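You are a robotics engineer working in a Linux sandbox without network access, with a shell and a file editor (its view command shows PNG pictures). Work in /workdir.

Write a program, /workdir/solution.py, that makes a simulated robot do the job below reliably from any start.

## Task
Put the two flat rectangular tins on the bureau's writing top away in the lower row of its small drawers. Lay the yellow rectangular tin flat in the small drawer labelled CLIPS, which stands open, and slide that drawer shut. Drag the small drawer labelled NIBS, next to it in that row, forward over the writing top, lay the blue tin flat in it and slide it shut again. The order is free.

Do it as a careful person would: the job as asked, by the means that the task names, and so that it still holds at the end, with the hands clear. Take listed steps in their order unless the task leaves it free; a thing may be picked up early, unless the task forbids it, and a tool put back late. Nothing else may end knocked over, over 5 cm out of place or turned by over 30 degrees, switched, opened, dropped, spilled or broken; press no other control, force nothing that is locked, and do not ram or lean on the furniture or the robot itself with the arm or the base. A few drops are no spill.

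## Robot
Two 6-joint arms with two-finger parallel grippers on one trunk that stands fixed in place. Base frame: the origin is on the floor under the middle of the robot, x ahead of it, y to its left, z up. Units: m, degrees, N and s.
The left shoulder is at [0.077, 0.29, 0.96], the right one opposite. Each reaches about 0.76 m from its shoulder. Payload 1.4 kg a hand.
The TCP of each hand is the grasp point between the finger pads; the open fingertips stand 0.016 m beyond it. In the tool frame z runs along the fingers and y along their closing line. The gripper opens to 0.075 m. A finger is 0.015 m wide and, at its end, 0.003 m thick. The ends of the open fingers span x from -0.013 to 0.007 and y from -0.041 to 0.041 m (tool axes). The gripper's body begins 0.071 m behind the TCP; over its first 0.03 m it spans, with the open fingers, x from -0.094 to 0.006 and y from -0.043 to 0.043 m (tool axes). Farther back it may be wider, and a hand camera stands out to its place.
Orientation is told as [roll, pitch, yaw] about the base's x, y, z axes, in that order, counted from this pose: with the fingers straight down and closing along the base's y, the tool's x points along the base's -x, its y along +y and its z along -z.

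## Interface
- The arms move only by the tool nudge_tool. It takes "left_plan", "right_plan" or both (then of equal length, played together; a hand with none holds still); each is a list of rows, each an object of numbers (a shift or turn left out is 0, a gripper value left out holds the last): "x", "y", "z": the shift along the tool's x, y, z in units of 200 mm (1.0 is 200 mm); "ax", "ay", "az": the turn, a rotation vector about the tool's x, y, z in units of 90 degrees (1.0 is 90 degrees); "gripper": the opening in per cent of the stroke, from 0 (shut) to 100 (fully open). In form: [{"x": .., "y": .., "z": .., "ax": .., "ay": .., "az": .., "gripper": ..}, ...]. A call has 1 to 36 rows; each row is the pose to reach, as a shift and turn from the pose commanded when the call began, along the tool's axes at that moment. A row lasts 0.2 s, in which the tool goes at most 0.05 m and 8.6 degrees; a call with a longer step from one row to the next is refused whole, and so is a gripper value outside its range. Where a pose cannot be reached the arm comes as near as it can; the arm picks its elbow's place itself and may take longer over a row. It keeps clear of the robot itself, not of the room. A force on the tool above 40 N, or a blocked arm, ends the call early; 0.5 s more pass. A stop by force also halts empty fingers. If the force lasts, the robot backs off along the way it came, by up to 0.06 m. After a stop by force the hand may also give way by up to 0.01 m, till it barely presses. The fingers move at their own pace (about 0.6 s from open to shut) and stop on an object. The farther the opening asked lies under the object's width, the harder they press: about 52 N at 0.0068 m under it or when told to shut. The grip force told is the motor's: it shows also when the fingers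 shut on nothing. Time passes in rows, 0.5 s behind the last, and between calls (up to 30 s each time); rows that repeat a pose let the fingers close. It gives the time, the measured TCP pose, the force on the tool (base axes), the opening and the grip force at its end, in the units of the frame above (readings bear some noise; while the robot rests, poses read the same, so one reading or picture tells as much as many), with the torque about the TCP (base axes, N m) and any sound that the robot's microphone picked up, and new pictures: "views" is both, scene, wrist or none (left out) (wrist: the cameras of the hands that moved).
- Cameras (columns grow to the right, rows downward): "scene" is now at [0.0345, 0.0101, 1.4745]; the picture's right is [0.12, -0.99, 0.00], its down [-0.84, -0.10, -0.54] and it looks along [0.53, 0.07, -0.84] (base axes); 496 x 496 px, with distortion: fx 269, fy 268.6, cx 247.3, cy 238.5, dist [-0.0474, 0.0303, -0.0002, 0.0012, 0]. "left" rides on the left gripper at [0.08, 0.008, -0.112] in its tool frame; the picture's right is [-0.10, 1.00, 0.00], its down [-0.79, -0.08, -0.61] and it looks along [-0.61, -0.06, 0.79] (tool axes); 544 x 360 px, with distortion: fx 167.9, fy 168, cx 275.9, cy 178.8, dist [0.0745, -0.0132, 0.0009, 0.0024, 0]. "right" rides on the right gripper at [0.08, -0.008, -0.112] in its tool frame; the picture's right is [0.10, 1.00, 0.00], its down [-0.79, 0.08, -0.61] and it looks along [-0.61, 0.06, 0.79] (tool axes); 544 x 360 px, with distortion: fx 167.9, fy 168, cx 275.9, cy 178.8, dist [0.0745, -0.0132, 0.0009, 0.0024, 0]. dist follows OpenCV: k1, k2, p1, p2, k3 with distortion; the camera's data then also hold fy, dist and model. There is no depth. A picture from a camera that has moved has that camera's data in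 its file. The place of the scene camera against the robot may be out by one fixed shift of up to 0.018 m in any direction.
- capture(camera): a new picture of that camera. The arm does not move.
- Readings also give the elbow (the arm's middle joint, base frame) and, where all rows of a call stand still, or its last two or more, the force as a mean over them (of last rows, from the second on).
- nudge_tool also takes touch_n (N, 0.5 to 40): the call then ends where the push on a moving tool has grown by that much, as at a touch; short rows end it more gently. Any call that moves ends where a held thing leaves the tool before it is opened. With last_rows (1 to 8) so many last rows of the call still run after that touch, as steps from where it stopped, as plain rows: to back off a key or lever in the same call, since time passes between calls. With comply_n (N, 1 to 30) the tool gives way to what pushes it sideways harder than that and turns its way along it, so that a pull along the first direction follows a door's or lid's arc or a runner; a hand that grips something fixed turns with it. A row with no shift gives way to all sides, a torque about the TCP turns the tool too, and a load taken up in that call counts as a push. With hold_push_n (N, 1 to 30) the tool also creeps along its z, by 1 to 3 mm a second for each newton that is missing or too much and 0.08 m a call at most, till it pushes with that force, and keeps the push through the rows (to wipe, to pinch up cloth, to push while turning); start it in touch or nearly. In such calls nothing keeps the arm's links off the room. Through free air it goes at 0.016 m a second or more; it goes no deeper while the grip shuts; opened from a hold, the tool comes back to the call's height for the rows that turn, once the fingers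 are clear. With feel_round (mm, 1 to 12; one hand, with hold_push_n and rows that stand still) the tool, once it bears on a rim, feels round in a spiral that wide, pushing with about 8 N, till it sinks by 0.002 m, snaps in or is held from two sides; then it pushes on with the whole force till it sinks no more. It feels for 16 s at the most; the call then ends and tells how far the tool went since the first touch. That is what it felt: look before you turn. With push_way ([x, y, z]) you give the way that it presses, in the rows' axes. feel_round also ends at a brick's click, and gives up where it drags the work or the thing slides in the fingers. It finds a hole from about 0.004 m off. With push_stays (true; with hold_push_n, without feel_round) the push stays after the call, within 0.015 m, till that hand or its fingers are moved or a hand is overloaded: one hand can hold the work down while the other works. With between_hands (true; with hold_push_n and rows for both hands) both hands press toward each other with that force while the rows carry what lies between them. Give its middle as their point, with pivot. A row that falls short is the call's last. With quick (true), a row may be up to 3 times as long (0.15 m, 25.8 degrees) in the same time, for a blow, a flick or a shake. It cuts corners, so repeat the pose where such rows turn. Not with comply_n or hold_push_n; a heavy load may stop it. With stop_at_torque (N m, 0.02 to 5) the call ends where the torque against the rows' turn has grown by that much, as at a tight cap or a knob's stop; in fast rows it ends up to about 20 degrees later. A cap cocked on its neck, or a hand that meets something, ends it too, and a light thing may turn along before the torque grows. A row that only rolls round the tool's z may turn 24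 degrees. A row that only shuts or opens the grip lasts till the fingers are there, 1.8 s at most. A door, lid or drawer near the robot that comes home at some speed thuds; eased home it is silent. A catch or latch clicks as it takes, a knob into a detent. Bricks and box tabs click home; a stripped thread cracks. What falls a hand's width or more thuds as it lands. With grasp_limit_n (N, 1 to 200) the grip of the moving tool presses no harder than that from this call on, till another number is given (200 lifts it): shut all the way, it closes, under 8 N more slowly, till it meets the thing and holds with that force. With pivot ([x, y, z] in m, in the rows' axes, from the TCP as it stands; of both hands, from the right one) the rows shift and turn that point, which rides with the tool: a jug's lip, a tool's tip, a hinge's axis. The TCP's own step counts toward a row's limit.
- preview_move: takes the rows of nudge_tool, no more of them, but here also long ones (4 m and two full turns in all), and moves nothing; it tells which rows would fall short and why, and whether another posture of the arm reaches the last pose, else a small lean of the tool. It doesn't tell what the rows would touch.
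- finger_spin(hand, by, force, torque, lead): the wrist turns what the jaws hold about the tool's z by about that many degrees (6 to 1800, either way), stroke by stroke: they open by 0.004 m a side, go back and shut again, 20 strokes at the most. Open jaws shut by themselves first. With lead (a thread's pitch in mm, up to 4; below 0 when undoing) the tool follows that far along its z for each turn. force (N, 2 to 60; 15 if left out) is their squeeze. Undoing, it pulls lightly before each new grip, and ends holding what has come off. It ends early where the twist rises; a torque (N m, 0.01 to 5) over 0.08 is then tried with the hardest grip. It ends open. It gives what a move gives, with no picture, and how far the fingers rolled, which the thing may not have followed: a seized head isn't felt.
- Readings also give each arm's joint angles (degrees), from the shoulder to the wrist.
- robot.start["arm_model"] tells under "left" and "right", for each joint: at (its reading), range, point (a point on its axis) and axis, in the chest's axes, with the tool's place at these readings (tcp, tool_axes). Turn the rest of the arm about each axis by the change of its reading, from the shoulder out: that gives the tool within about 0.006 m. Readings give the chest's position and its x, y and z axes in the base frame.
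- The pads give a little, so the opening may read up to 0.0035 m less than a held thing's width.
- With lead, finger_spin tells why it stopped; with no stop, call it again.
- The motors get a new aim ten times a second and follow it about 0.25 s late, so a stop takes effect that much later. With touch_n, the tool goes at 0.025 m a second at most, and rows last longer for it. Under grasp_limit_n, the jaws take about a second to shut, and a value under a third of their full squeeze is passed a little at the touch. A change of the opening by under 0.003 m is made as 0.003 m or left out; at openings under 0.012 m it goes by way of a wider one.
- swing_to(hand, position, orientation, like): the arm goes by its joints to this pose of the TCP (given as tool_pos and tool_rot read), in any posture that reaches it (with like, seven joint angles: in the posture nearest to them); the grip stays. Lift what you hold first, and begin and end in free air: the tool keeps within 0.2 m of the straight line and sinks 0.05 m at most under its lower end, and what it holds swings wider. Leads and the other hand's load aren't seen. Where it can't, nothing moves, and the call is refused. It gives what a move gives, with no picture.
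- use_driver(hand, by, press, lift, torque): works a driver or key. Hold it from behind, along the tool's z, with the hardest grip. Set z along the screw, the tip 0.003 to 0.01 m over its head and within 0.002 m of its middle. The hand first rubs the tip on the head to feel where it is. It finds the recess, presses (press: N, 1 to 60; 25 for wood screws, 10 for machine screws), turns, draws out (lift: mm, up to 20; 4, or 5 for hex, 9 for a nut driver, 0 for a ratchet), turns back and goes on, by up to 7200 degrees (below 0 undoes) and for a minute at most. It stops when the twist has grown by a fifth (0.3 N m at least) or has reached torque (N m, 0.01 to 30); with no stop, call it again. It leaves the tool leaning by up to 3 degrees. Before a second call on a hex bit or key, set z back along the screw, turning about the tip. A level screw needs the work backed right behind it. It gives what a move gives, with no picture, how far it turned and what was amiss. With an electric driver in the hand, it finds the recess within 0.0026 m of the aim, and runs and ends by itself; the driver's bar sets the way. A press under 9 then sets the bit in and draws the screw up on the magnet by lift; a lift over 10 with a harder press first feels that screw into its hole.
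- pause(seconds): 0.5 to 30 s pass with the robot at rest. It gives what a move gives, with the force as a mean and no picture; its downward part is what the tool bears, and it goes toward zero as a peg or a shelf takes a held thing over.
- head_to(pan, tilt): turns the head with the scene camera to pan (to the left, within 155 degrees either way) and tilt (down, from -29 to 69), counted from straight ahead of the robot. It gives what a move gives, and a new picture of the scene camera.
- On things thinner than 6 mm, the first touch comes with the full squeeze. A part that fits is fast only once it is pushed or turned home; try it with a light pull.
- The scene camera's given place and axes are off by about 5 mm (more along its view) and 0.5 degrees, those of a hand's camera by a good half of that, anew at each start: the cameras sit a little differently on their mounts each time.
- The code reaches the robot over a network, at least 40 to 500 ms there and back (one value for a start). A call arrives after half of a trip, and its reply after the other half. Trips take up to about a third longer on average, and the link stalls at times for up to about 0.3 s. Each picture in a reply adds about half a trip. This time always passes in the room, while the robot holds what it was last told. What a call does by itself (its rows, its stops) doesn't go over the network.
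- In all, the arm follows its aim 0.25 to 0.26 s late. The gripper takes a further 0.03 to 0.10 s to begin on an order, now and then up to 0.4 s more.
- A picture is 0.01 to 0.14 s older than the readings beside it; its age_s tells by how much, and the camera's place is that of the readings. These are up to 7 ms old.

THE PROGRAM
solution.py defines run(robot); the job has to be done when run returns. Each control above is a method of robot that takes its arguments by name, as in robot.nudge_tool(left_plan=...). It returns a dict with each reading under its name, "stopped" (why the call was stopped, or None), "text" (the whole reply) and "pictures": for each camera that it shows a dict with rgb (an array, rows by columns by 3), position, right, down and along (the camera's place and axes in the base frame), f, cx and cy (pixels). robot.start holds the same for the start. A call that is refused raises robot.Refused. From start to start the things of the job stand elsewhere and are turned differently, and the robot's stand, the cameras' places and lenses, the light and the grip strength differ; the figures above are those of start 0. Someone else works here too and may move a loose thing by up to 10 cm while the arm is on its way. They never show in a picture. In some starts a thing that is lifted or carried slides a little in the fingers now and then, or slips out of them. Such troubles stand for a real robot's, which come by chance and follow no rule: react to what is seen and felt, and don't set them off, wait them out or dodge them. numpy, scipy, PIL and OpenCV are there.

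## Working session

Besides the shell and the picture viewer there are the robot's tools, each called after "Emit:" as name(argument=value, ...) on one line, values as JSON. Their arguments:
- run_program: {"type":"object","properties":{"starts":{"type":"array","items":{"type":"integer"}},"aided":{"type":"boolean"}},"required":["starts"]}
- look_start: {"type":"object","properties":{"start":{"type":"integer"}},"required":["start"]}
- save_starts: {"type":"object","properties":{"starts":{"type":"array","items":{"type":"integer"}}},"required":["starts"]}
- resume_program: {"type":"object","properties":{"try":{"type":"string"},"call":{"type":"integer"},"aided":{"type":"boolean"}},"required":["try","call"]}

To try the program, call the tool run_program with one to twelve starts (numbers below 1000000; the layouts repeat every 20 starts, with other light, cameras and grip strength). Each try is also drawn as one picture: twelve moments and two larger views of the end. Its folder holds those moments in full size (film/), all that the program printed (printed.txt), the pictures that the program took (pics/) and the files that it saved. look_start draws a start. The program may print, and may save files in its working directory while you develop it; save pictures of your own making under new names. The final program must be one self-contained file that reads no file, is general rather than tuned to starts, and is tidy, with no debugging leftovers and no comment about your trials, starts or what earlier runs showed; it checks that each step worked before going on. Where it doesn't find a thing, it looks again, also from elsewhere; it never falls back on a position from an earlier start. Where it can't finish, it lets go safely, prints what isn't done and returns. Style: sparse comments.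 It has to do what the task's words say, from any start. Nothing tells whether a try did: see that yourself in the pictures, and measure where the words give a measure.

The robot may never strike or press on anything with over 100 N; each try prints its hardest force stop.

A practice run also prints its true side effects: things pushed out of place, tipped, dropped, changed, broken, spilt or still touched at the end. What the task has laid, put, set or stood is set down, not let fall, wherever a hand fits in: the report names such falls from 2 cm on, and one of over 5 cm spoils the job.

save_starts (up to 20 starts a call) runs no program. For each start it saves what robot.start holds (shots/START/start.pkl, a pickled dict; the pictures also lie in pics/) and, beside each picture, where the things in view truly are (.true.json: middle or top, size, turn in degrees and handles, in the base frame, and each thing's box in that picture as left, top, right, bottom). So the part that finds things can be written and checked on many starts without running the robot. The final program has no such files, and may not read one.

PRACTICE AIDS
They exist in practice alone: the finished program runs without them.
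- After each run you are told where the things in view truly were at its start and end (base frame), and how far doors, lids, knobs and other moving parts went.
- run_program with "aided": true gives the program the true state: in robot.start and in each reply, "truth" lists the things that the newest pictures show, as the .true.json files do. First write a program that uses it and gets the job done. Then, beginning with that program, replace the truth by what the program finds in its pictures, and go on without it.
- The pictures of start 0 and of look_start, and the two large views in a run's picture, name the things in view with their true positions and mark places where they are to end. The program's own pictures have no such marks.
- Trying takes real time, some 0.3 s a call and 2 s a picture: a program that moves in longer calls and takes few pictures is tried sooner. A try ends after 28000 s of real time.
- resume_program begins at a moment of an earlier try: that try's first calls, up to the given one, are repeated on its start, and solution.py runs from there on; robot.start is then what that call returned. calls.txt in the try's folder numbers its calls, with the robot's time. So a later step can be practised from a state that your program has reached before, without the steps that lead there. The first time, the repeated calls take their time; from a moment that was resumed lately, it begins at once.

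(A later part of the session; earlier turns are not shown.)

```bash
cd /workdir/dev; cat p1_model.py p2_see.py
```

```text
"""Puts the yellow tin away in the CLIPS drawer and the blue tin in the NIBS drawer of the bureau.

The bureau's frame has its origin on the floor under the middle of the shut NIBS front,
x into the bureau, y to the left, z up. Lengths are in metres, angles in degrees.
"""
from contextlib import suppress

import cv2
import numpy as np
from scipy.spatial.transform import Rotation

TOP = 0.775
TOP_X, TOP_Y = (-0.285, 0.0), (-0.395, 0.243)
DRAWER_OF = {"yellow": "CLIPS", "blue": "NIBS"}
COLUMN = {"CLIPS": 0.15, "NIBS": 0.0}
TRAVEL = 0.112
FLOOR = 0.794
RIM = 0.8645
KNOB_Z = 0.806
LABEL_HALF = (0.0465, 0.0099)
LABEL_Z = (0.8397, 0.9247)
TIN_HALF = np.array([0.030, 0.022, 0.007])

FULL_GAP = 0.075
FINGERS_DOWN = np.diag([-1.0, 1.0, -1.0])
UPPER_ARM, FOREARM, WRIST, ELBOW_STRAIGHT = 0.264, 0.2522, 0.074, 13.76
WRIST_IN_TOOL = np.array([-0.044, 0.0, -0.1663])
JOINT_LOW = np.array([-140.0, -80.0, 27.0, -84.0, 10.0, -113.0])
JOINT_HIGH = np.array([140.0, 110.0, 168.0, 84.0, 170.0, 113.0])
SAG = np.array([0, -0.05, -0.15, 0, 0, 0])
PLAY = np.array([0.25, 0.15, 0.15, 0.45, 0.45, 0.35, 0, 0, 0, 0])
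UP = np.array([0.0, 0.0, 1.0])
PARKED = np.array([0.0, -45, 140, 25, 90, 0])

FAR_END = (0.013, 0.005)
MOST_SINK = 0.038
HOVER = 0.04
RELEASE = 0.01
KNOB_GAP = 0.042


from tracing import trace  # BUILD-DROP
class Failure(Exception):
    """A step could not be done."""


class Setback(Failure):
    """A step went wrong in a way that a fresh look and another try may mend."""


# ---------------------------------------------------------------- geometry

def turn(axis, angle):
    a = np.radians(np.asarray(angle, float))
    i, j = [(1, 2), (2, 0), (0, 1)][axis]
    R = np.zeros(a.shape + (3, 3))
    R[..., axis, axis] = 1
    R[..., i, i] = R[..., j, j] = np.cos(a)
    R[..., j, i] = np.sin(a)
    R[..., i, j] = -np.sin(a)
    return R


def pose(position, R):
    position = np.asarray(position, float)
    T = np.zeros(np.broadcast_shapes(position.shape[:-1], R.shape[:-2]) + (4, 4))
    T[..., :3, :3], T[..., :3, 3], T[..., 3, 3] = R, position, 1
    return T


def inverse(T):
    R = np.swapaxes(T[..., :3, :3], -1, -2)
    return pose(-(R @ T[..., :3, 3:])[..., 0], R)


def apply(T, points):
    return points @ np.swapaxes(T[..., :3, :3], -1, -2) + T[..., None, :3, 3]


def shifted(T, shift):
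    return pose(T[..., :3, 3] + shift, T[..., :3, :3])


def nudged(T, change):
    """Shifted by the first three numbers and leaned forward by the fourth."""
    return pose(T[..., :3, 3] + change[..., :3], T[..., :3, :3] @ turn(1, -change[..., 3]))


def from_twist(v):
    return pose(v[..., :3], Rotation.from_rotvec(v[..., 3:], degrees=True).as_matrix())


def to_twist(T):
    return np.concatenate([T[..., :3, 3], Rotation.from_matrix(T[..., :3, :3]).as_rotvec(degrees=True)], -1)


def heading(T):
    return np.degrees(np.arctan2(T[..., 1, 0], T[..., 0, 0]))


def tool_pose(position, tilt, yaw, roll=0.0):
    """Fingers leaning from straight down toward the direction yaw."""
    return pose(position, turn(2, yaw) @ turn(1, -np.asarray(tilt)) @ FINGERS_DOWN @ turn(2, roll))


def line(A, B, count):
    s = np.linspace(0, 1, count + 1)[1:, None]
    return A @ from_twist(to_twist(inverse(A) @ B) * s)


def travel(A, B):
    """The size of a move in metres; a turn of 5 degrees counts like 0.02 m."""
    twist = to_twist(inverse(A) @ B)
    return np.maximum(np.linalg.norm(twist[..., :3], axis=-1), 0.004 * np.linalg.norm(twist[..., 3:], axis=-1))


def resample(rows, at):
    first = np.minimum(at.astype(int), rows.shape[-2] - 2)
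    return rows[..., first, :] + (rows[..., first + 1, :] - rows[..., first, :]) * (at - first)[:, None]


def grid(*axes):
    return [a.ravel() for a in np.meshgrid(*axes, indexing="ij")]


# ---------------------------------------------------------------- the arm's model

def shoulder(side):
    return np.array([0.06, 0.3 * side, 0.96])


def links(side, q):
    """The tool's pose, and the middles of the shoulder, elbow, wrist, roll joint and wrist motor."""
    j1, j2, j3, j4, j5, j6 = np.moveaxis(q, -1, 0)
    plane = turn(2, -side * j1)
    start = shoulder(side) + 0.02 * plane[..., 0]
    elbow = start + UPPER_ARM * (plane @ turn(1, j2))[..., 2]
    wrist = elbow + FOREARM * (plane @ turn(1, j2 + j3 - ELBOW_STRAIGHT))[..., 2]
    last = plane @ turn(1, j2 + j3 + j4)
    centre = wrist + WRIST * last[..., 2]
    R = last @ turn(0, side * (90 - j5)) @ turn(2, -side * j6)
    joints = np.stack([start, elbow, wrist, centre, centre - 0.06 * last[..., 0]], -2)
    return pose(centre - R @ WRIST_IN_TOOL, R), joints


def forward(side, q):
    return links(side, q)[0]


def solve(side, T, least_elbow=ELBOW_STRAIGHT):
    """Joint angles with the elbow up; a pose that is too far away is drawn in toward the shoulder."""
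    R = T[..., :3, :3]
    centre = T[..., :3, 3] + R @ WRIST_IN_TOOL - shoulder(side)
    azimuth = np.degrees(np.arctan2(centre[..., 1], centre[..., 0]))
    local = turn(2, -azimuth) @ R
    pitch = np.arctan2(local[..., 0, 2], local[..., 2, 2]) % (2 * np.pi)
    out = np.hypot(centre[..., 0], centre[..., 1]) - 0.02 - WRIST * np.sin(pitch)
    up = centre[..., 2] - WRIST * np.cos(pitch)
    bend = np.arccos(np.clip((out ** 2 + up ** 2 - UPPER_ARM ** 2 - FOREARM ** 2) / (2 * UPPER_ARM * FOREARM), -1, 1))
    bend = np.maximum(bend, np.radians(least_elbow - ELBOW_STRAIGHT))
    j2 = np.degrees(np.arctan2(out, up) - np.arctan2(FOREARM * np.sin(bend), UPPER_ARM + FOREARM * np.cos(bend)))
    j3 = np.degrees(bend) + ELBOW_STRAIGHT
    rest = turn(1, -np.degrees(pitch)) @ local
    j5 = 90 + side * np.degrees(np.arcsin(np.clip(rest[..., 1, 2], -1, 1)))
    j6 = side * np.degrees(np.arctan2(rest[..., 0, 1], rest[..., 0, 0]))
    return np.stack([-side * azimuth, j2, j3, np.degrees(pitch) - j2 - j3, j5, j6], -1)


def joint_room(q):
    return np.minimum(q - JOINT_LOW, JOINT_HIGH - q).min(-1)


def finger_section(z):
    """The back edge's x and the thickness of a finger at the tool's z; its straight edge is at x = 0.007."""
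    back = np.interp(-z, [-0.016, 0.007, 0.027, 0.04, 0.049, 0.055], [-0.006, -0.024, -0.043, -0.058, -0.077, -0.094])
    return back, np.interp(-z, [-0.013, 0.015, 0.045, 0.055], [0.0016, 0.0069, 0.0197, 0.023])


def finger_points(gap):
    z = np.array([0.016, 0.008, 0, -0.008, -0.017, -0.026, -0.034, -0.041, -0.048, -0.055, -0.063, -0.07])
    back, thick = finger_section(z)
    return np.vstack([np.c_[0.007 + (back - 0.007) * across, side * (gap / 2 + thick * outer), z]
                      for side in (1, -1) for across in (0, 0.5, 1) for outer in (0, 1)])


def hand_balls():
    """Middles and radii of balls in the tool's frame that outline the hand's body and its camera."""
    balls = [(x, y, -0.064, 0) for x, y in zip(*grid(np.linspace(0.006, -0.094, 6), np.linspace(-0.043, 0.043, 5)))]
    balls += [(x, y, -0.09, 0) for x, y in zip(*grid([0.006, -0.044, -0.094], [-0.043, 0.043]))]
    balls += [(-0.044, 0, z, 0.03) for z in (-0.115, -0.14, -0.165)] + [(-0.084, 0, -0.1, 0.013)]
    balls += [(x, 0, -0.117, 0.007) for x in np.arange(-0.005, 0.07, 0.013)]
    balls += [(0.085, y, -0.117, 0.017) for y in (-0.008, 0.008)]
    return np.array(balls)[:, :3], np.array(balls)[:, 3]


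def arm_balls(joints):
    start, elbow, wrist, centre, motor = np.moveaxis(joints, -2, 0)
    places = [start + (elbow - start) * s for s in (0.35, 0.6, 0.8, 1)]
    places += [elbow + (wrist - elbow) * s for s in (0.25, 0.5, 0.75, 1)]
    places += [centre, motor, motor + (wrist - centre) * 0.45]
    return np.stack(places, -2), np.array([0.04, 0.04, 0.05, 0.055, 0.05, 0.04, 0.04, 0.045, 0.035, 0.042, 0.042])


def tin_points():
    x, y, z = grid(np.linspace(-1, 1, 7), np.linspace(-1, 1, 5), [-1, 1])
    return np.c_[x, y, z][(abs(x) == 1) | (abs(y) == 1)] * TIN_HALF


def box_distance(points, boxes, most=0.12):
    """Signed distance of each point from the nearest box (x0, x1, y0, y1, z0, z1), up to most."""
    x, y, z = (np.array(c, np.float32) for c in np.moveaxis(points, -1, 0))
    boxes = np.array(boxes, np.float32).reshape(-1, 6)
    low, high = np.array([(c.min(initial=9), c.max(initial=-9)) for c in (x, y, z)]).T
    best = np.full(x.shape, most, np.float32)
    for x0, x1, y0, y1, z0, z1 in boxes[((boxes[:, ::2] < high + most) & (boxes[:, 1::2] > low - most)).all(1)]:
        a, b, c = np.maximum(x0 - x, x - x1), np.maximum(y0 - y, y - y1), np.maximum(z0 - z, z - z1)
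        outside = np.sqrt(np.maximum(a, 0) ** 2 + np.maximum(b, 0) ** 2 + np.maximum(c, 0) ** 2)
        np.minimum(best, outside + np.minimum(np.maximum(a, np.maximum(b, c)), 0), out=best)
    return best


ROBOT_BOXES = [(-0.06, 0.16, -0.4, 0.4, 0.86, 0.9), (-0.075, 0.005, -0.04, 0.04, 0.0, 1.6),
               (0.01, 0.11, 0.25, 0.35, 0.9, 0.99), (0.01, 0.11, -0.35, -0.25, 0.9, 0.99)]
# The robot keeps a ball round each hand clear of the plate that its arms stand on.
PLATE_BOX, GUARD_MIDDLE, GUARD_RADIUS = (-0.06, 0.161, -0.433, 0.433, 0.7, 0.781), np.array([[-0.047, 0, -0.095]]), 0.127
DESK_BOX = (TOP_X[0], 0.2, TOP_Y[0], TOP_Y[1], 0.0, TOP)


def knob_box(y, z, slid=0.0):
    return (-slid - 0.026, -slid, y - 0.011, y + 0.011, z - 0.011, z + 0.011)


def drawer_boxes(name, slid):
    """Front, two sides and knob."""
    y, x = COLUMN[name], -slid
    return [(x, x + 0.018, y - 0.073, y + 0.073, 0.783, RIM),
            (x, x + 0.15, y - 0.07, y - 0.062, 0.785, 0.85), (x, x + 0.15, y + 0.062, y + 0.07, 0.785, 0.85),
            knob_box(y, KNOB_Z, slid)]


# The upper drawers, the other lower ones, the cupboard with its knobs, and the sideboard beside the bureau.
CABINET_BOXES = [(0, 0.2, -0.38, 0.23, RIM, 0.96), (0, 0.2, -0.38, -0.075, TOP, 0.87),
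                 (-0.022, 0.2, -0.395, 0.243, 0.955, 1.8), (-0.054, 0, -0.13, -0.02, 1.04, 1.076),
                 (-0.26, 0.2, 0.35, 1.3, 0.0, 0.82), (0.0, 0.2, 0.35, 1.3, 0.8, 1.25), knob_box(-0.15, KNOB_Z)]
CABINET_BOXES += [knob_box(y, KNOB_Z + 0.085) for y in (0.15, 0, -0.15, -0.3)]
OTHER_THINGS_BOX = (TOP_X[0], 0, TOP_Y[0], -0.16, TOP, 0.81)
HAND_BALLS, TIN_POINTS = hand_balls(), tin_points()
TOP_PROBES = [np.c_[tuple(grid(np.linspace(*x, 6), np.linspace(*y, 6), [TOP + 0.01]))]
              for x, y in (((-0.26, -0.14), (-0.08, 0.22)), ((-0.27, -0.01), (-0.2, 0.23)))]
from p1_model import *  # BUILD-DROP


# ---------------------------------------------------------------- pictures

class View:
    """A picture with its lens and the pose that is told for its camera."""

    def __init__(self, picture):
        self.rgb = np.asarray(picture["rgb"], np.float32)
        u, _, v = np.linalg.svd(np.array([picture["right"], picture["down"], picture["along"]]).T)
        self.T = pose(picture["position"], u @ v)
        self.focus = np.array([picture["f"], picture.get("fy", picture["f"])])
        self.centre = np.array([picture["cx"], picture["cy"]])
        self.dist = np.array(picture.get("dist", np.zeros(5)), float)
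        self.free = np.ones(self.rgb.shape[:2], np.float32)

    def pixels(self, points):
        depth = np.maximum(points[..., 2], 1e-3)
        x, y = points[..., 0] / depth + 1e3 * (points[..., 2] <= 1e-3), points[..., 1] / depth
        r = np.minimum(x * x + y * y, 4.0)
        k1, k2, p1, p2, k3 = self.dist
        gain = 1 + r * (k1 + r * (k2 + r * k3)) + 2 * (p1 * np.clip(y, -2, 2) + p2 * np.clip(x, -2, 2))
        return np.stack([x * gain + p2 * r, y * gain + p1 * r], -1) * self.focus + self.centre

    def shows(self, uv):
        return sample(self.free, uv) > 0.99

    def mix(self, red, green, blue, blur=0.7):
        return cv2.GaussianBlur(self.rgb @ np.float32([red, green, blue]), (0, 0), blur)

    def paper(self, blur=0.7):
        """High on labels, on their ink as on their paper, and low on wood."""
        return self.mix(-1, 0, 1.37, blur)


def sample(image, uv):
    flat = np.clip(uv, -9, 9999).reshape(-1, 2).astype(np.float32)
    padded = np.pad(flat, ((0, -len(flat) % 1024), (0, 0))).reshape(-1, 1024, 2)
    values = cv2.remap(image, padded, None, cv2.INTER_LINEAR)
    return values.reshape((-1,) + image.shape[2:])[:len(flat)].reshape(uv.shape[:-1] + image.shape[2:])


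def hidden(eye, points, boxes):
    eye = eye[..., None, :]
    result = np.zeros((points - eye).shape[:-1], bool)
    for box in np.reshape(boxes, (-1, 3, 2)):
        s = (box - eye[..., None]) / (points - eye + 1e-9)[..., None]
        enter, leave = s.min(-1).max(-1), s.max(-1).min(-1)
        result |= (enter < leave) & (enter < 0.985) & (leave > 0)
    return result


def detail(camera, points, normal):
    """Grows with the number of pixels that a patch at each point takes up."""
    sight = camera[..., None, :3, 3] - points
    return np.maximum(sight @ normal, 0) / np.linalg.norm(sight, axis=-1) ** 3


def search(score, spread, count=400, rounds=5, seed=0):
    """The best parameters near zero, by drawing ever closer round the best ones so far."""
    rng = np.random.default_rng(seed)
    best, width = np.zeros((1, len(spread))), 1.0
    for _ in range(rounds):
        drawn = best[rng.integers(len(best), size=count)] + rng.normal(size=(count, len(spread))) * spread * width
        drawn = np.vstack([best, drawn])
        best, width = drawn[np.argsort(-score(drawn))[:8]], width * 0.55
    return best[0]


def fit_edges(view, image, place, start, covariance, reaches, contrast, first=None, slack=0.0):
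    """Fits a model to the edges of a picture that are brighter inside than outside.

    place(parameters) gives points on the model's edges, points further along them and points
    outside them, in the camera's frame. Reaches count in pixels, or in slack metres where that is more.
    Returns the parameters, their covariance and the edges found.
    """
    p, prior = np.array(start if first is None else first, float), np.linalg.inv(covariance)
    steps = np.sqrt(np.diag(covariance)) * 0.01
    for reach in reaches:
        points = place(p)
        uv, ahead, outside = view.pixels(points)
        unit = np.maximum(slack * view.focus[0] / np.maximum(points[0, :, 2:], 0.04), 1)
        normal = (ahead - uv)[:, ::-1] * [1, -1]
        normal *= (np.sign(((outside - uv) * normal).sum(1)) / (np.linalg.norm(normal, axis=1) + 1e-9))[:, None]
        offsets = np.arange(-reach - 1.5, reach + 1.6, 0.5)
        track = uv[:, None] + (normal * unit)[:, None] * offsets[:, None]
        profile = sample(image, track)
        drop = profile[:, :-4] - profile[:, 4:]
        peaks = drop[:, 1:-1] * (drop[:, 1:-1] >= np.maximum(drop[:, :-2], drop[:, 2:]))
        at = 1 + np.argmax(peaks * np.exp(-0.35 * (offsets[3:-3] / reach) ** 2), axis=1)
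        before, peak, after = (drop[np.arange(len(uv)), at + k] for k in (-1, 0, 1))
        miss = offsets[at + 2] + 0.25 * np.clip((after - before) / np.maximum(2 * peak - before - after, 1e-6), -2, 2)
        good = view.shows(track).all(1) & (peak > contrast) & (peak >= np.maximum(before, after))
        J = np.stack([((view.pixels(place(p + d)[0]) - uv) * normal / unit).sum(1) for d in np.diag(steps)], 1) / steps
        move = np.zeros(len(p))
        for scale in (reach, reach / 2, reach / 4, reach / 4):
            weight = good * np.minimum(peak / (3 * contrast), 1) / (1 + ((miss - J @ move) / max(scale, 0.5)) ** 2) ** 2
            information = prior + (J.T * weight) @ J
            move = np.linalg.solve(information, (J.T * weight) @ miss - prior @ (p - start))
        p = p + move
    return p, np.linalg.inv(information), good & (abs(miss - J @ move) < 1)


# ---------------------------------------------------------------- the bureau's labels

def label_edges(slid):
    """Points on the rims of the eight labels, points further along the rims and points outside them."""
    rim = [((0, s, side), (0, 0, side)) for s in np.linspace(-0.88, 0.88, 9) for side in (1, -1)]
    rim += [((0, side, s), (0, side, 0)) for s in np.linspace(-0.55, 0.55, 3) for side in (1, -1)]
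    points, outward = np.array(rim).transpose(1, 0, 2)
    middles = np.array([(0.0, y, z) for z in LABEL_Z for y in (0.15, 0, -0.15, -0.3)])
    middles[:2, 0] = -np.asarray(slid)
    points = (middles[:, None] + points * (0, *LABEL_HALF)).reshape(-1, 3)
    outward = np.tile(outward, (8, 1))
    return np.stack([points, points + 0.002 * np.cross(outward, (1, 0, 0)), points + 0.004 * outward])


def spans_all_labels(points):
    """Whether points on the labels lie in both rows and both outer columns, so that none is mistaken for another."""
    _, y, z = points.T
    return min(part.sum() for part in (y > 0.075, y < -0.225, z > RIM, z < RIM)) >= 10 and len(points) >= 60


def contrast_along(view, image, inside, outside):
    """How much brighter the picture is at the inside points, and where it shows both kinds."""
    uv = view.pixels(np.stack([inside, outside]))
    values = sample(image, uv)
    return values[0] - values[1], view.shows(uv).all(0)


def find_bureau(view):
    """The bureau's pose from a head picture, and the number of its labels that are seen there."""
    image, cell = view.paper(), 0.005
    xs, ys = np.arange(0.25, 1.1, cell), np.arange(-0.9, 0.9, cell)
    plane = np.stack(np.meshgrid(xs, ys, [0], indexing="ij"), -1)[:, :, 0]
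    best, found = -1, None
    for yaw in range(-180, 180, 3):
        frame, total = pose(view.T[:3, 3] * (1, 1, 0), turn(2, yaw)), 0
        for z in LABEL_Z:
            uv = view.pixels(apply(inverse(view.T) @ shifted(frame, z * UP), plane))
            flat = sample(image, uv)
            bar, gap = cv2.blur(flat, (15, 1)), cv2.blur(flat, (5, 1))
            around = np.max([np.roll(bar, 6, 0), np.roll(bar, -6, 0), np.roll(gap, 15, 1), np.roll(gap, -15, 1)], 0)
            label = np.sqrt(np.clip(bar - around, 0, 40) * cv2.erode(sample(view.free, uv), np.ones((5, 19))))
            total += sum(np.roll(label, -round(y / cell), 1) for y in (0.15, 0, -0.15, -0.3))
            if z == LABEL_Z[0]:
                total += np.roll(label, (round(TRAVEL / cell), -30), (0, 1)) - np.roll(label, -30, 1)
        if total.max() > best:
            best, found = total.max(), frame @ pose(plane.reshape(-1, 3)[total.argmax()], np.eye(3))
    edges = label_edges((TRAVEL, 0))

    def bureau(p):
        return found @ pose((p[0], p[1], 0), turn(2, p[2]))

    p, _, agree = fit_edges(view, image, lambda p: apply(inverse(view.T) @ bureau(p), edges),
                            np.zeros(3), np.diag([0.01, 0.01, 2]) ** 2, (2, 2), 4)
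    return bureau(p), int((agree.reshape(8, -1).mean(1) > 0.55).sum())


# ---------------------------------------------------------------- the hand in its own picture

def hand_outline(gap):
    """Convex parts that cover the hand."""
    fingers = np.split(finger_points(gap), 2)
    blocks = [((0.007, -0.094), 0.024 + gap / 2, (-0.06, -0.071)), ((0.007, -0.094), 0.045, (-0.064, -0.09)),
              ((-0.014, -0.07), 0.03, (-0.09, -0.16))]
    return fingers + [np.c_[tuple(grid(x, (-y, y), z))] for x, y, z in blocks]


def blank_out(view, parts, grow):
    covered = np.zeros(view.free.shape, np.uint8)
    for points in parts:
        cv2.fillConvexPoly(covered, cv2.convexHull(view.pixels(points).round().astype(np.int32)), 1)
    view.free *= 1 - cv2.dilate(covered, cv2.getStructuringElement(cv2.MORPH_ELLIPSE, (2 * grow + 1,) * 2))


def fit_mount(view, mount, side):
    """Where a hand's camera truly sits on the tool, from the outline of the open fingers."""
    def outline(step):
        outer, inner = np.linspace(-0.052, 0.012, 17) + step, np.linspace(-0.026, 0.011, 12) + step
        back = np.interp(inner, [-0.035, 0.002, 0.012], [-0.041, -0.0175, -0.008])
        one = np.vstack([np.c_[0.007 + 0 * outer, FULL_GAP / 2 + finger_section(outer)[1], outer],
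                         np.c_[back, FULL_GAP / 2 + 0 * inner, inner]])
        slide = [(0.007, side * y + step, -0.0642) for y in np.linspace(0.006, 0.02, 5)]
        return np.vstack([one, one * (1, -1, 1), slide])

    outward = np.repeat([(0, 1, 0), (0, -1, 0), (0, -1, 0), (0, 1, 0), (0, 0, 1)], [17, 12, 17, 12, 5], 0)
    edges = np.stack([outline(0), outline(0.0005), outline(0) + 0.002 * outward])
    image, spread = view.mix(-2, 0, 1), np.array([0.003, 0.003, 0.004, 0.25, 0.25, 0.25])

    def score(p):
        to_camera = inverse(mount @ from_twist(p))
        contrast, _ = contrast_along(view, image, apply(to_camera, 2 * edges[0] - edges[2]), apply(to_camera, edges[2]))
        return np.clip(contrast, -60, 60).mean(1)

    first = search(score, spread * (1.3, 1.3, 1.3, 0, 0, 0))
    p, _, agree = fit_edges(view, image, lambda p: apply(inverse(mount @ from_twist(p)), edges),
                            np.zeros(6), np.diag(spread) ** 2, (4, 3, 2), 15, first)
    return mount @ from_twist(p), agree.mean()


# ---------------------------------------------------------------- the tins

def tint(view, camera, colour):
    """How yellow or dark blue each pixel is against the wood of the writing top."""
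    x, y = grid(np.linspace(-0.27, -0.01, 14), np.linspace(-0.38, 0.23, 30))
    uv = view.pixels(apply(inverse(camera), np.c_[x, y, 0 * x + TOP]))
    uv = uv[view.shows(uv)]
    wood = np.median(sample(view.rgb, uv) if len(uv) > 30 else view.rgb[view.free > 0], 0) + 1
    more, less = np.eye(3)[[1, 2] if colour == "yellow" else [2, 0]] / wood
    hue = 180 * view.mix(*(more - less)) / (view.mix(*(more + less)) + 1.5)
    return hue if colour == "yellow" else hue + 28 * np.clip(0.9 - view.mix(*less), 0, 1)


def cast(T, rays):
    """Which rays meet the paint and which the label of a tin that has the pose T in the camera's frame."""
    eyes = inverse(T)[..., :3, 3:].astype(np.float32)
    ways = np.swapaxes(T[..., :3, :3], -1, -2).astype(np.float32) @ rays.T + np.float32(1e-9)
    middle, half = -eyes / ways, abs(np.float32(TIN_HALF - 0.0003)[:, None] / ways)
    enter = (middle - half).max(-2)
    hit = enter < (middle + half).min(-2)
    x, y, z = np.moveaxis(eyes + ways * enter[..., None, :], -2, 0)
    label = hit & (abs(x) < 0.0085) & (abs(y) < 0.0175) & (z > 0.006)
    return hit & ~label, label


def fit_tin(view, image, camera, place, spread, screens):
    """Fits place(parameters), a tin's pose, to the tinted patch round it.

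    Also gives the share of the tin that is in view, how well patch and paint overlap, and how plain the label is.
    A tin that is upside down shows paint in the label's place.
    """
    p, scatter = np.zeros(len(spread)), np.random.default_rng(0).uniform(-2, 2, (40, len(spread)))
    for width in (spread, np.minimum(spread, np.where(spread < 0.1, 0.003, 6))):
        points = apply(inverse(camera) @ place(p + scatter * width), 1.15 * TIN_POINTS[::3]).reshape(-1, 3)
        ahead = np.clip(points[:, :2] / np.maximum(points[:, 2:], 0.02), -2, 2)
        rays = np.c_[tuple(grid(*np.linspace(ahead.min(0), ahead.max(0), 40).T, [1]))].astype(np.float32)
        uv = view.pixels(rays)
        shown = view.shows(uv) & ~screened(camera, rays, place(p), screens)
        values = sample(image, uv)
        if (values[shown] > 22).sum() < 20:
            return p, 0.0, 0.0, 0.0
        low, high = np.percentile(values[shown], 25), np.median(values[shown & (values > 22)])
        middle = (min(low, high - 16) + high) / 2
        weight = np.clip((values - middle) / (0.6 * (high - middle)), -0.7, 1)[shown]

        def score(step):
            paint, label = cast(inverse(camera) @ place(p + step), rays[shown])
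            stray = 0.0005 * abs(weight).sum() * (((p + step) / spread) ** 2).sum(1)
            return paint @ weight + np.maximum(-0.5 * label @ weight, label @ weight) - stray

        p = p + search(score, width, 200, 6)
    paint, label = cast(inverse(camera) @ place(p), rays)
    seen, paint, label = shown[paint].mean() if paint.any() else 0.0, paint[shown], label[shown]
    paint |= label & (label @ weight > 0)
    overlap = (paint & (weight > 0)).sum() / max((paint | (weight > 0)).sum(), 1)
    return p, seen, overlap, high - np.median(values[shown][label]) if label.sum() > 15 else np.inf


def screened(camera, rays, tin, screens):
    """Which rays meet a screen before they reach the middle plane of a tin."""
    ways, eye, up = rays @ camera[:3, :3].T, camera[:3, 3], tin[:3, 2]
    reach = np.clip(((tin[:3, 3] - eye) @ up) / (ways @ up + 1e-9), 0, None)
    far = np.linalg.norm(tin[:3, 3] - eye) / np.linalg.norm(ways, axis=1)
    return hidden(eye, eye + ways * np.clip(reach, far - 0.025, far + 0.02)[:, None], screens)


def lying_tin(view, image, camera, guess, spread, screens, least_label):
    """The pose of a tin that lies flat near guess, and how well it is seen there."""
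    def lying(p):
        return shifted(guess, p * (1, 1, 0)) @ pose(np.zeros(3), turn(2, p[..., 2]))

    p, seen, overlap, label = fit_tin(view, image, camera, lying, np.array(spread), screens)
    trace("    fit", lying(p)[:2, 3] * 1000, np.round([seen * 100, overlap * 100, label]))  # BUILD-DROP
    tin = lying(p)
    plain = overlap > 0.55 if label > least_label else overlap > 0.84 and seen > 0.8 and tin[1, 3] > OTHER_THINGS_BOX[3]
    return tin, overlap * seen * (plain and detail(camera, tin[None, :3, 3], UP)[0] > 2.8)


def find_tin(view, camera, colour, screens, guess=None):
    """The pose of a tin that lies flat on the writing top, or None."""
    image = tint(view, camera, colour)
    found = [(None, 0.35)]
    if guess is not None:
        found.append(lying_tin(view, image, camera, guess, (0.005, 0.005, 6), screens, -9))
        if found[-1][1] > 0.6:
            return found[-1][0]
    (x0, x1), (y0, y1) = TOP_X, TOP_Y
    xs, ys = np.arange(x0, x1, 0.004), np.arange(y0, y1, 0.004)
    plane = np.c_[tuple(grid(xs, ys, [TOP + 0.011]))]
    uv = view.pixels(apply(inverse(camera), plane))
    shown = view.shows(uv) & ~hidden(camera[:3, 3], plane, screens)
    flat = (np.clip(sample(image, uv), 0, 45) * shown).reshape(len(xs), -1)
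    heat = (cv2.GaussianBlur(flat, (0, 0), 3.5) - 0.7 * cv2.GaussianBlur(flat, (0, 0), 10)).ravel()
    while heat.max() > 5 and len(found) < 7:
        middle = np.append(plane[heat.argmax(), :2], TOP + TIN_HALF[2])
        heat[np.linalg.norm(plane - middle, axis=1) < 0.05] = 0
        tin, quality = lying_tin(view, image, camera, pose(middle, np.eye(3)), (0.013, 0.013, 70), screens, 12)
        found.append((tin, quality * (x0 < tin[0, 3] < x1 and y0 < tin[1, 3] < y1)))
    trace("    found", colour, [round(float(f[1]), 2) for f in found[1:]])  # BUILD-DROP
    return max(found, key=lambda entry: entry[1])[0]


def drawer_opening(view, camera, name, screens):
    """How far a drawer stands out, from its label; None where the label isn't seen well."""
    image, index = view.paper(), list(COLUMN).index(name)
    edges = label_edges((0, 0)).reshape(3, 8, -1, 3)[:, index]
    slid = np.arange(-0.002, TRAVEL + 0.006, 0.001)
    rims, beside = (e - slid[:, None, None] * (1, 0, 0) for e in edges[::2])
    contrast, seen = contrast_along(view, image, *apply(inverse(camera), np.stack([2 * rims - beside, beside])))
    seen &= ~hidden(camera[:3, 3], rims.reshape(-1, 3), screens).reshape(seen.shape)
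    best = np.argmax((np.clip(contrast, -20, 20) * seen).sum(1))
    if seen[best].mean() < 0.4:
        return None
    start, covariance = np.array([slid[best], 0, 0]), np.diag([0.006, 0.001, 0.001]) ** 2
    p, doubt, agree = fit_edges(view, image, lambda p: apply(inverse(camera), edges[:, seen[best]] - p),
                                start, covariance, (4, 3, 2), 6, slack=0.0007)
    return float(p[0]) if agree.mean() > 0.7 and doubt[0, 0] < 0.0018 ** 2 else None


def oblongs(values, shown):
    """The sides of the bright oblong patches in a picture, with the brightness of the ground and of the patches."""
    ground, top = np.median(values[shown]), np.sort(values[shown])[-150]
    bright = (shown & (values > 0.55 * ground + 0.45 * top)).astype(np.uint8)
    bright = cv2.morphologyEx(bright, cv2.MORPH_CLOSE, np.ones((3, 3)))
    for outline in cv2.findContours(bright, cv2.RETR_EXTERNAL, cv2.CHAIN_APPROX_SIMPLE)[0]:
        short, long = sorted(cv2.minAreaRect(outline)[1])
        if cv2.contourArea(outline) > 0.82 * short * long:
            yield short, long, ground, top


def lies_inside(view, camera, colour, screens):
    """Whether a drawer shows a tin's label, or its bare underside, in its true size at the height of a flat tin."""
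    xs, ys = np.arange(-0.1, 0.04, 0.001), COLUMN[DRAWER_OF[colour]] + np.arange(-0.062, 0.062, 0.001)
    plane = np.c_[tuple(grid(xs, ys, [FLOOR + 2 * TIN_HALF[2]]))]
    uv = view.pixels(apply(inverse(camera), plane)).reshape(len(xs), -1, 2)
    shown = view.shows(uv) & ~hidden(camera[:3, 3], plane, screens).reshape(len(xs), -1)
    shown = cv2.erode(shown.astype(np.uint8), np.ones((5, 5))) > 0
    if shown.sum() < 1500:
        return False
    white, paint = sample(view.mix(0, 0, 1, 0.5), uv), sample(tint(view, camera, colour), uv)
    return (any(12 < a < 20 and 29 < b < 38 and top > 1.8 * wood + 12 for a, b, wood, top in oblongs(white, shown))
            or any(38 < a < 54 and b < 70 and top > wood + 10 for a, b, wood, top in oblongs(paint, shown)))
```

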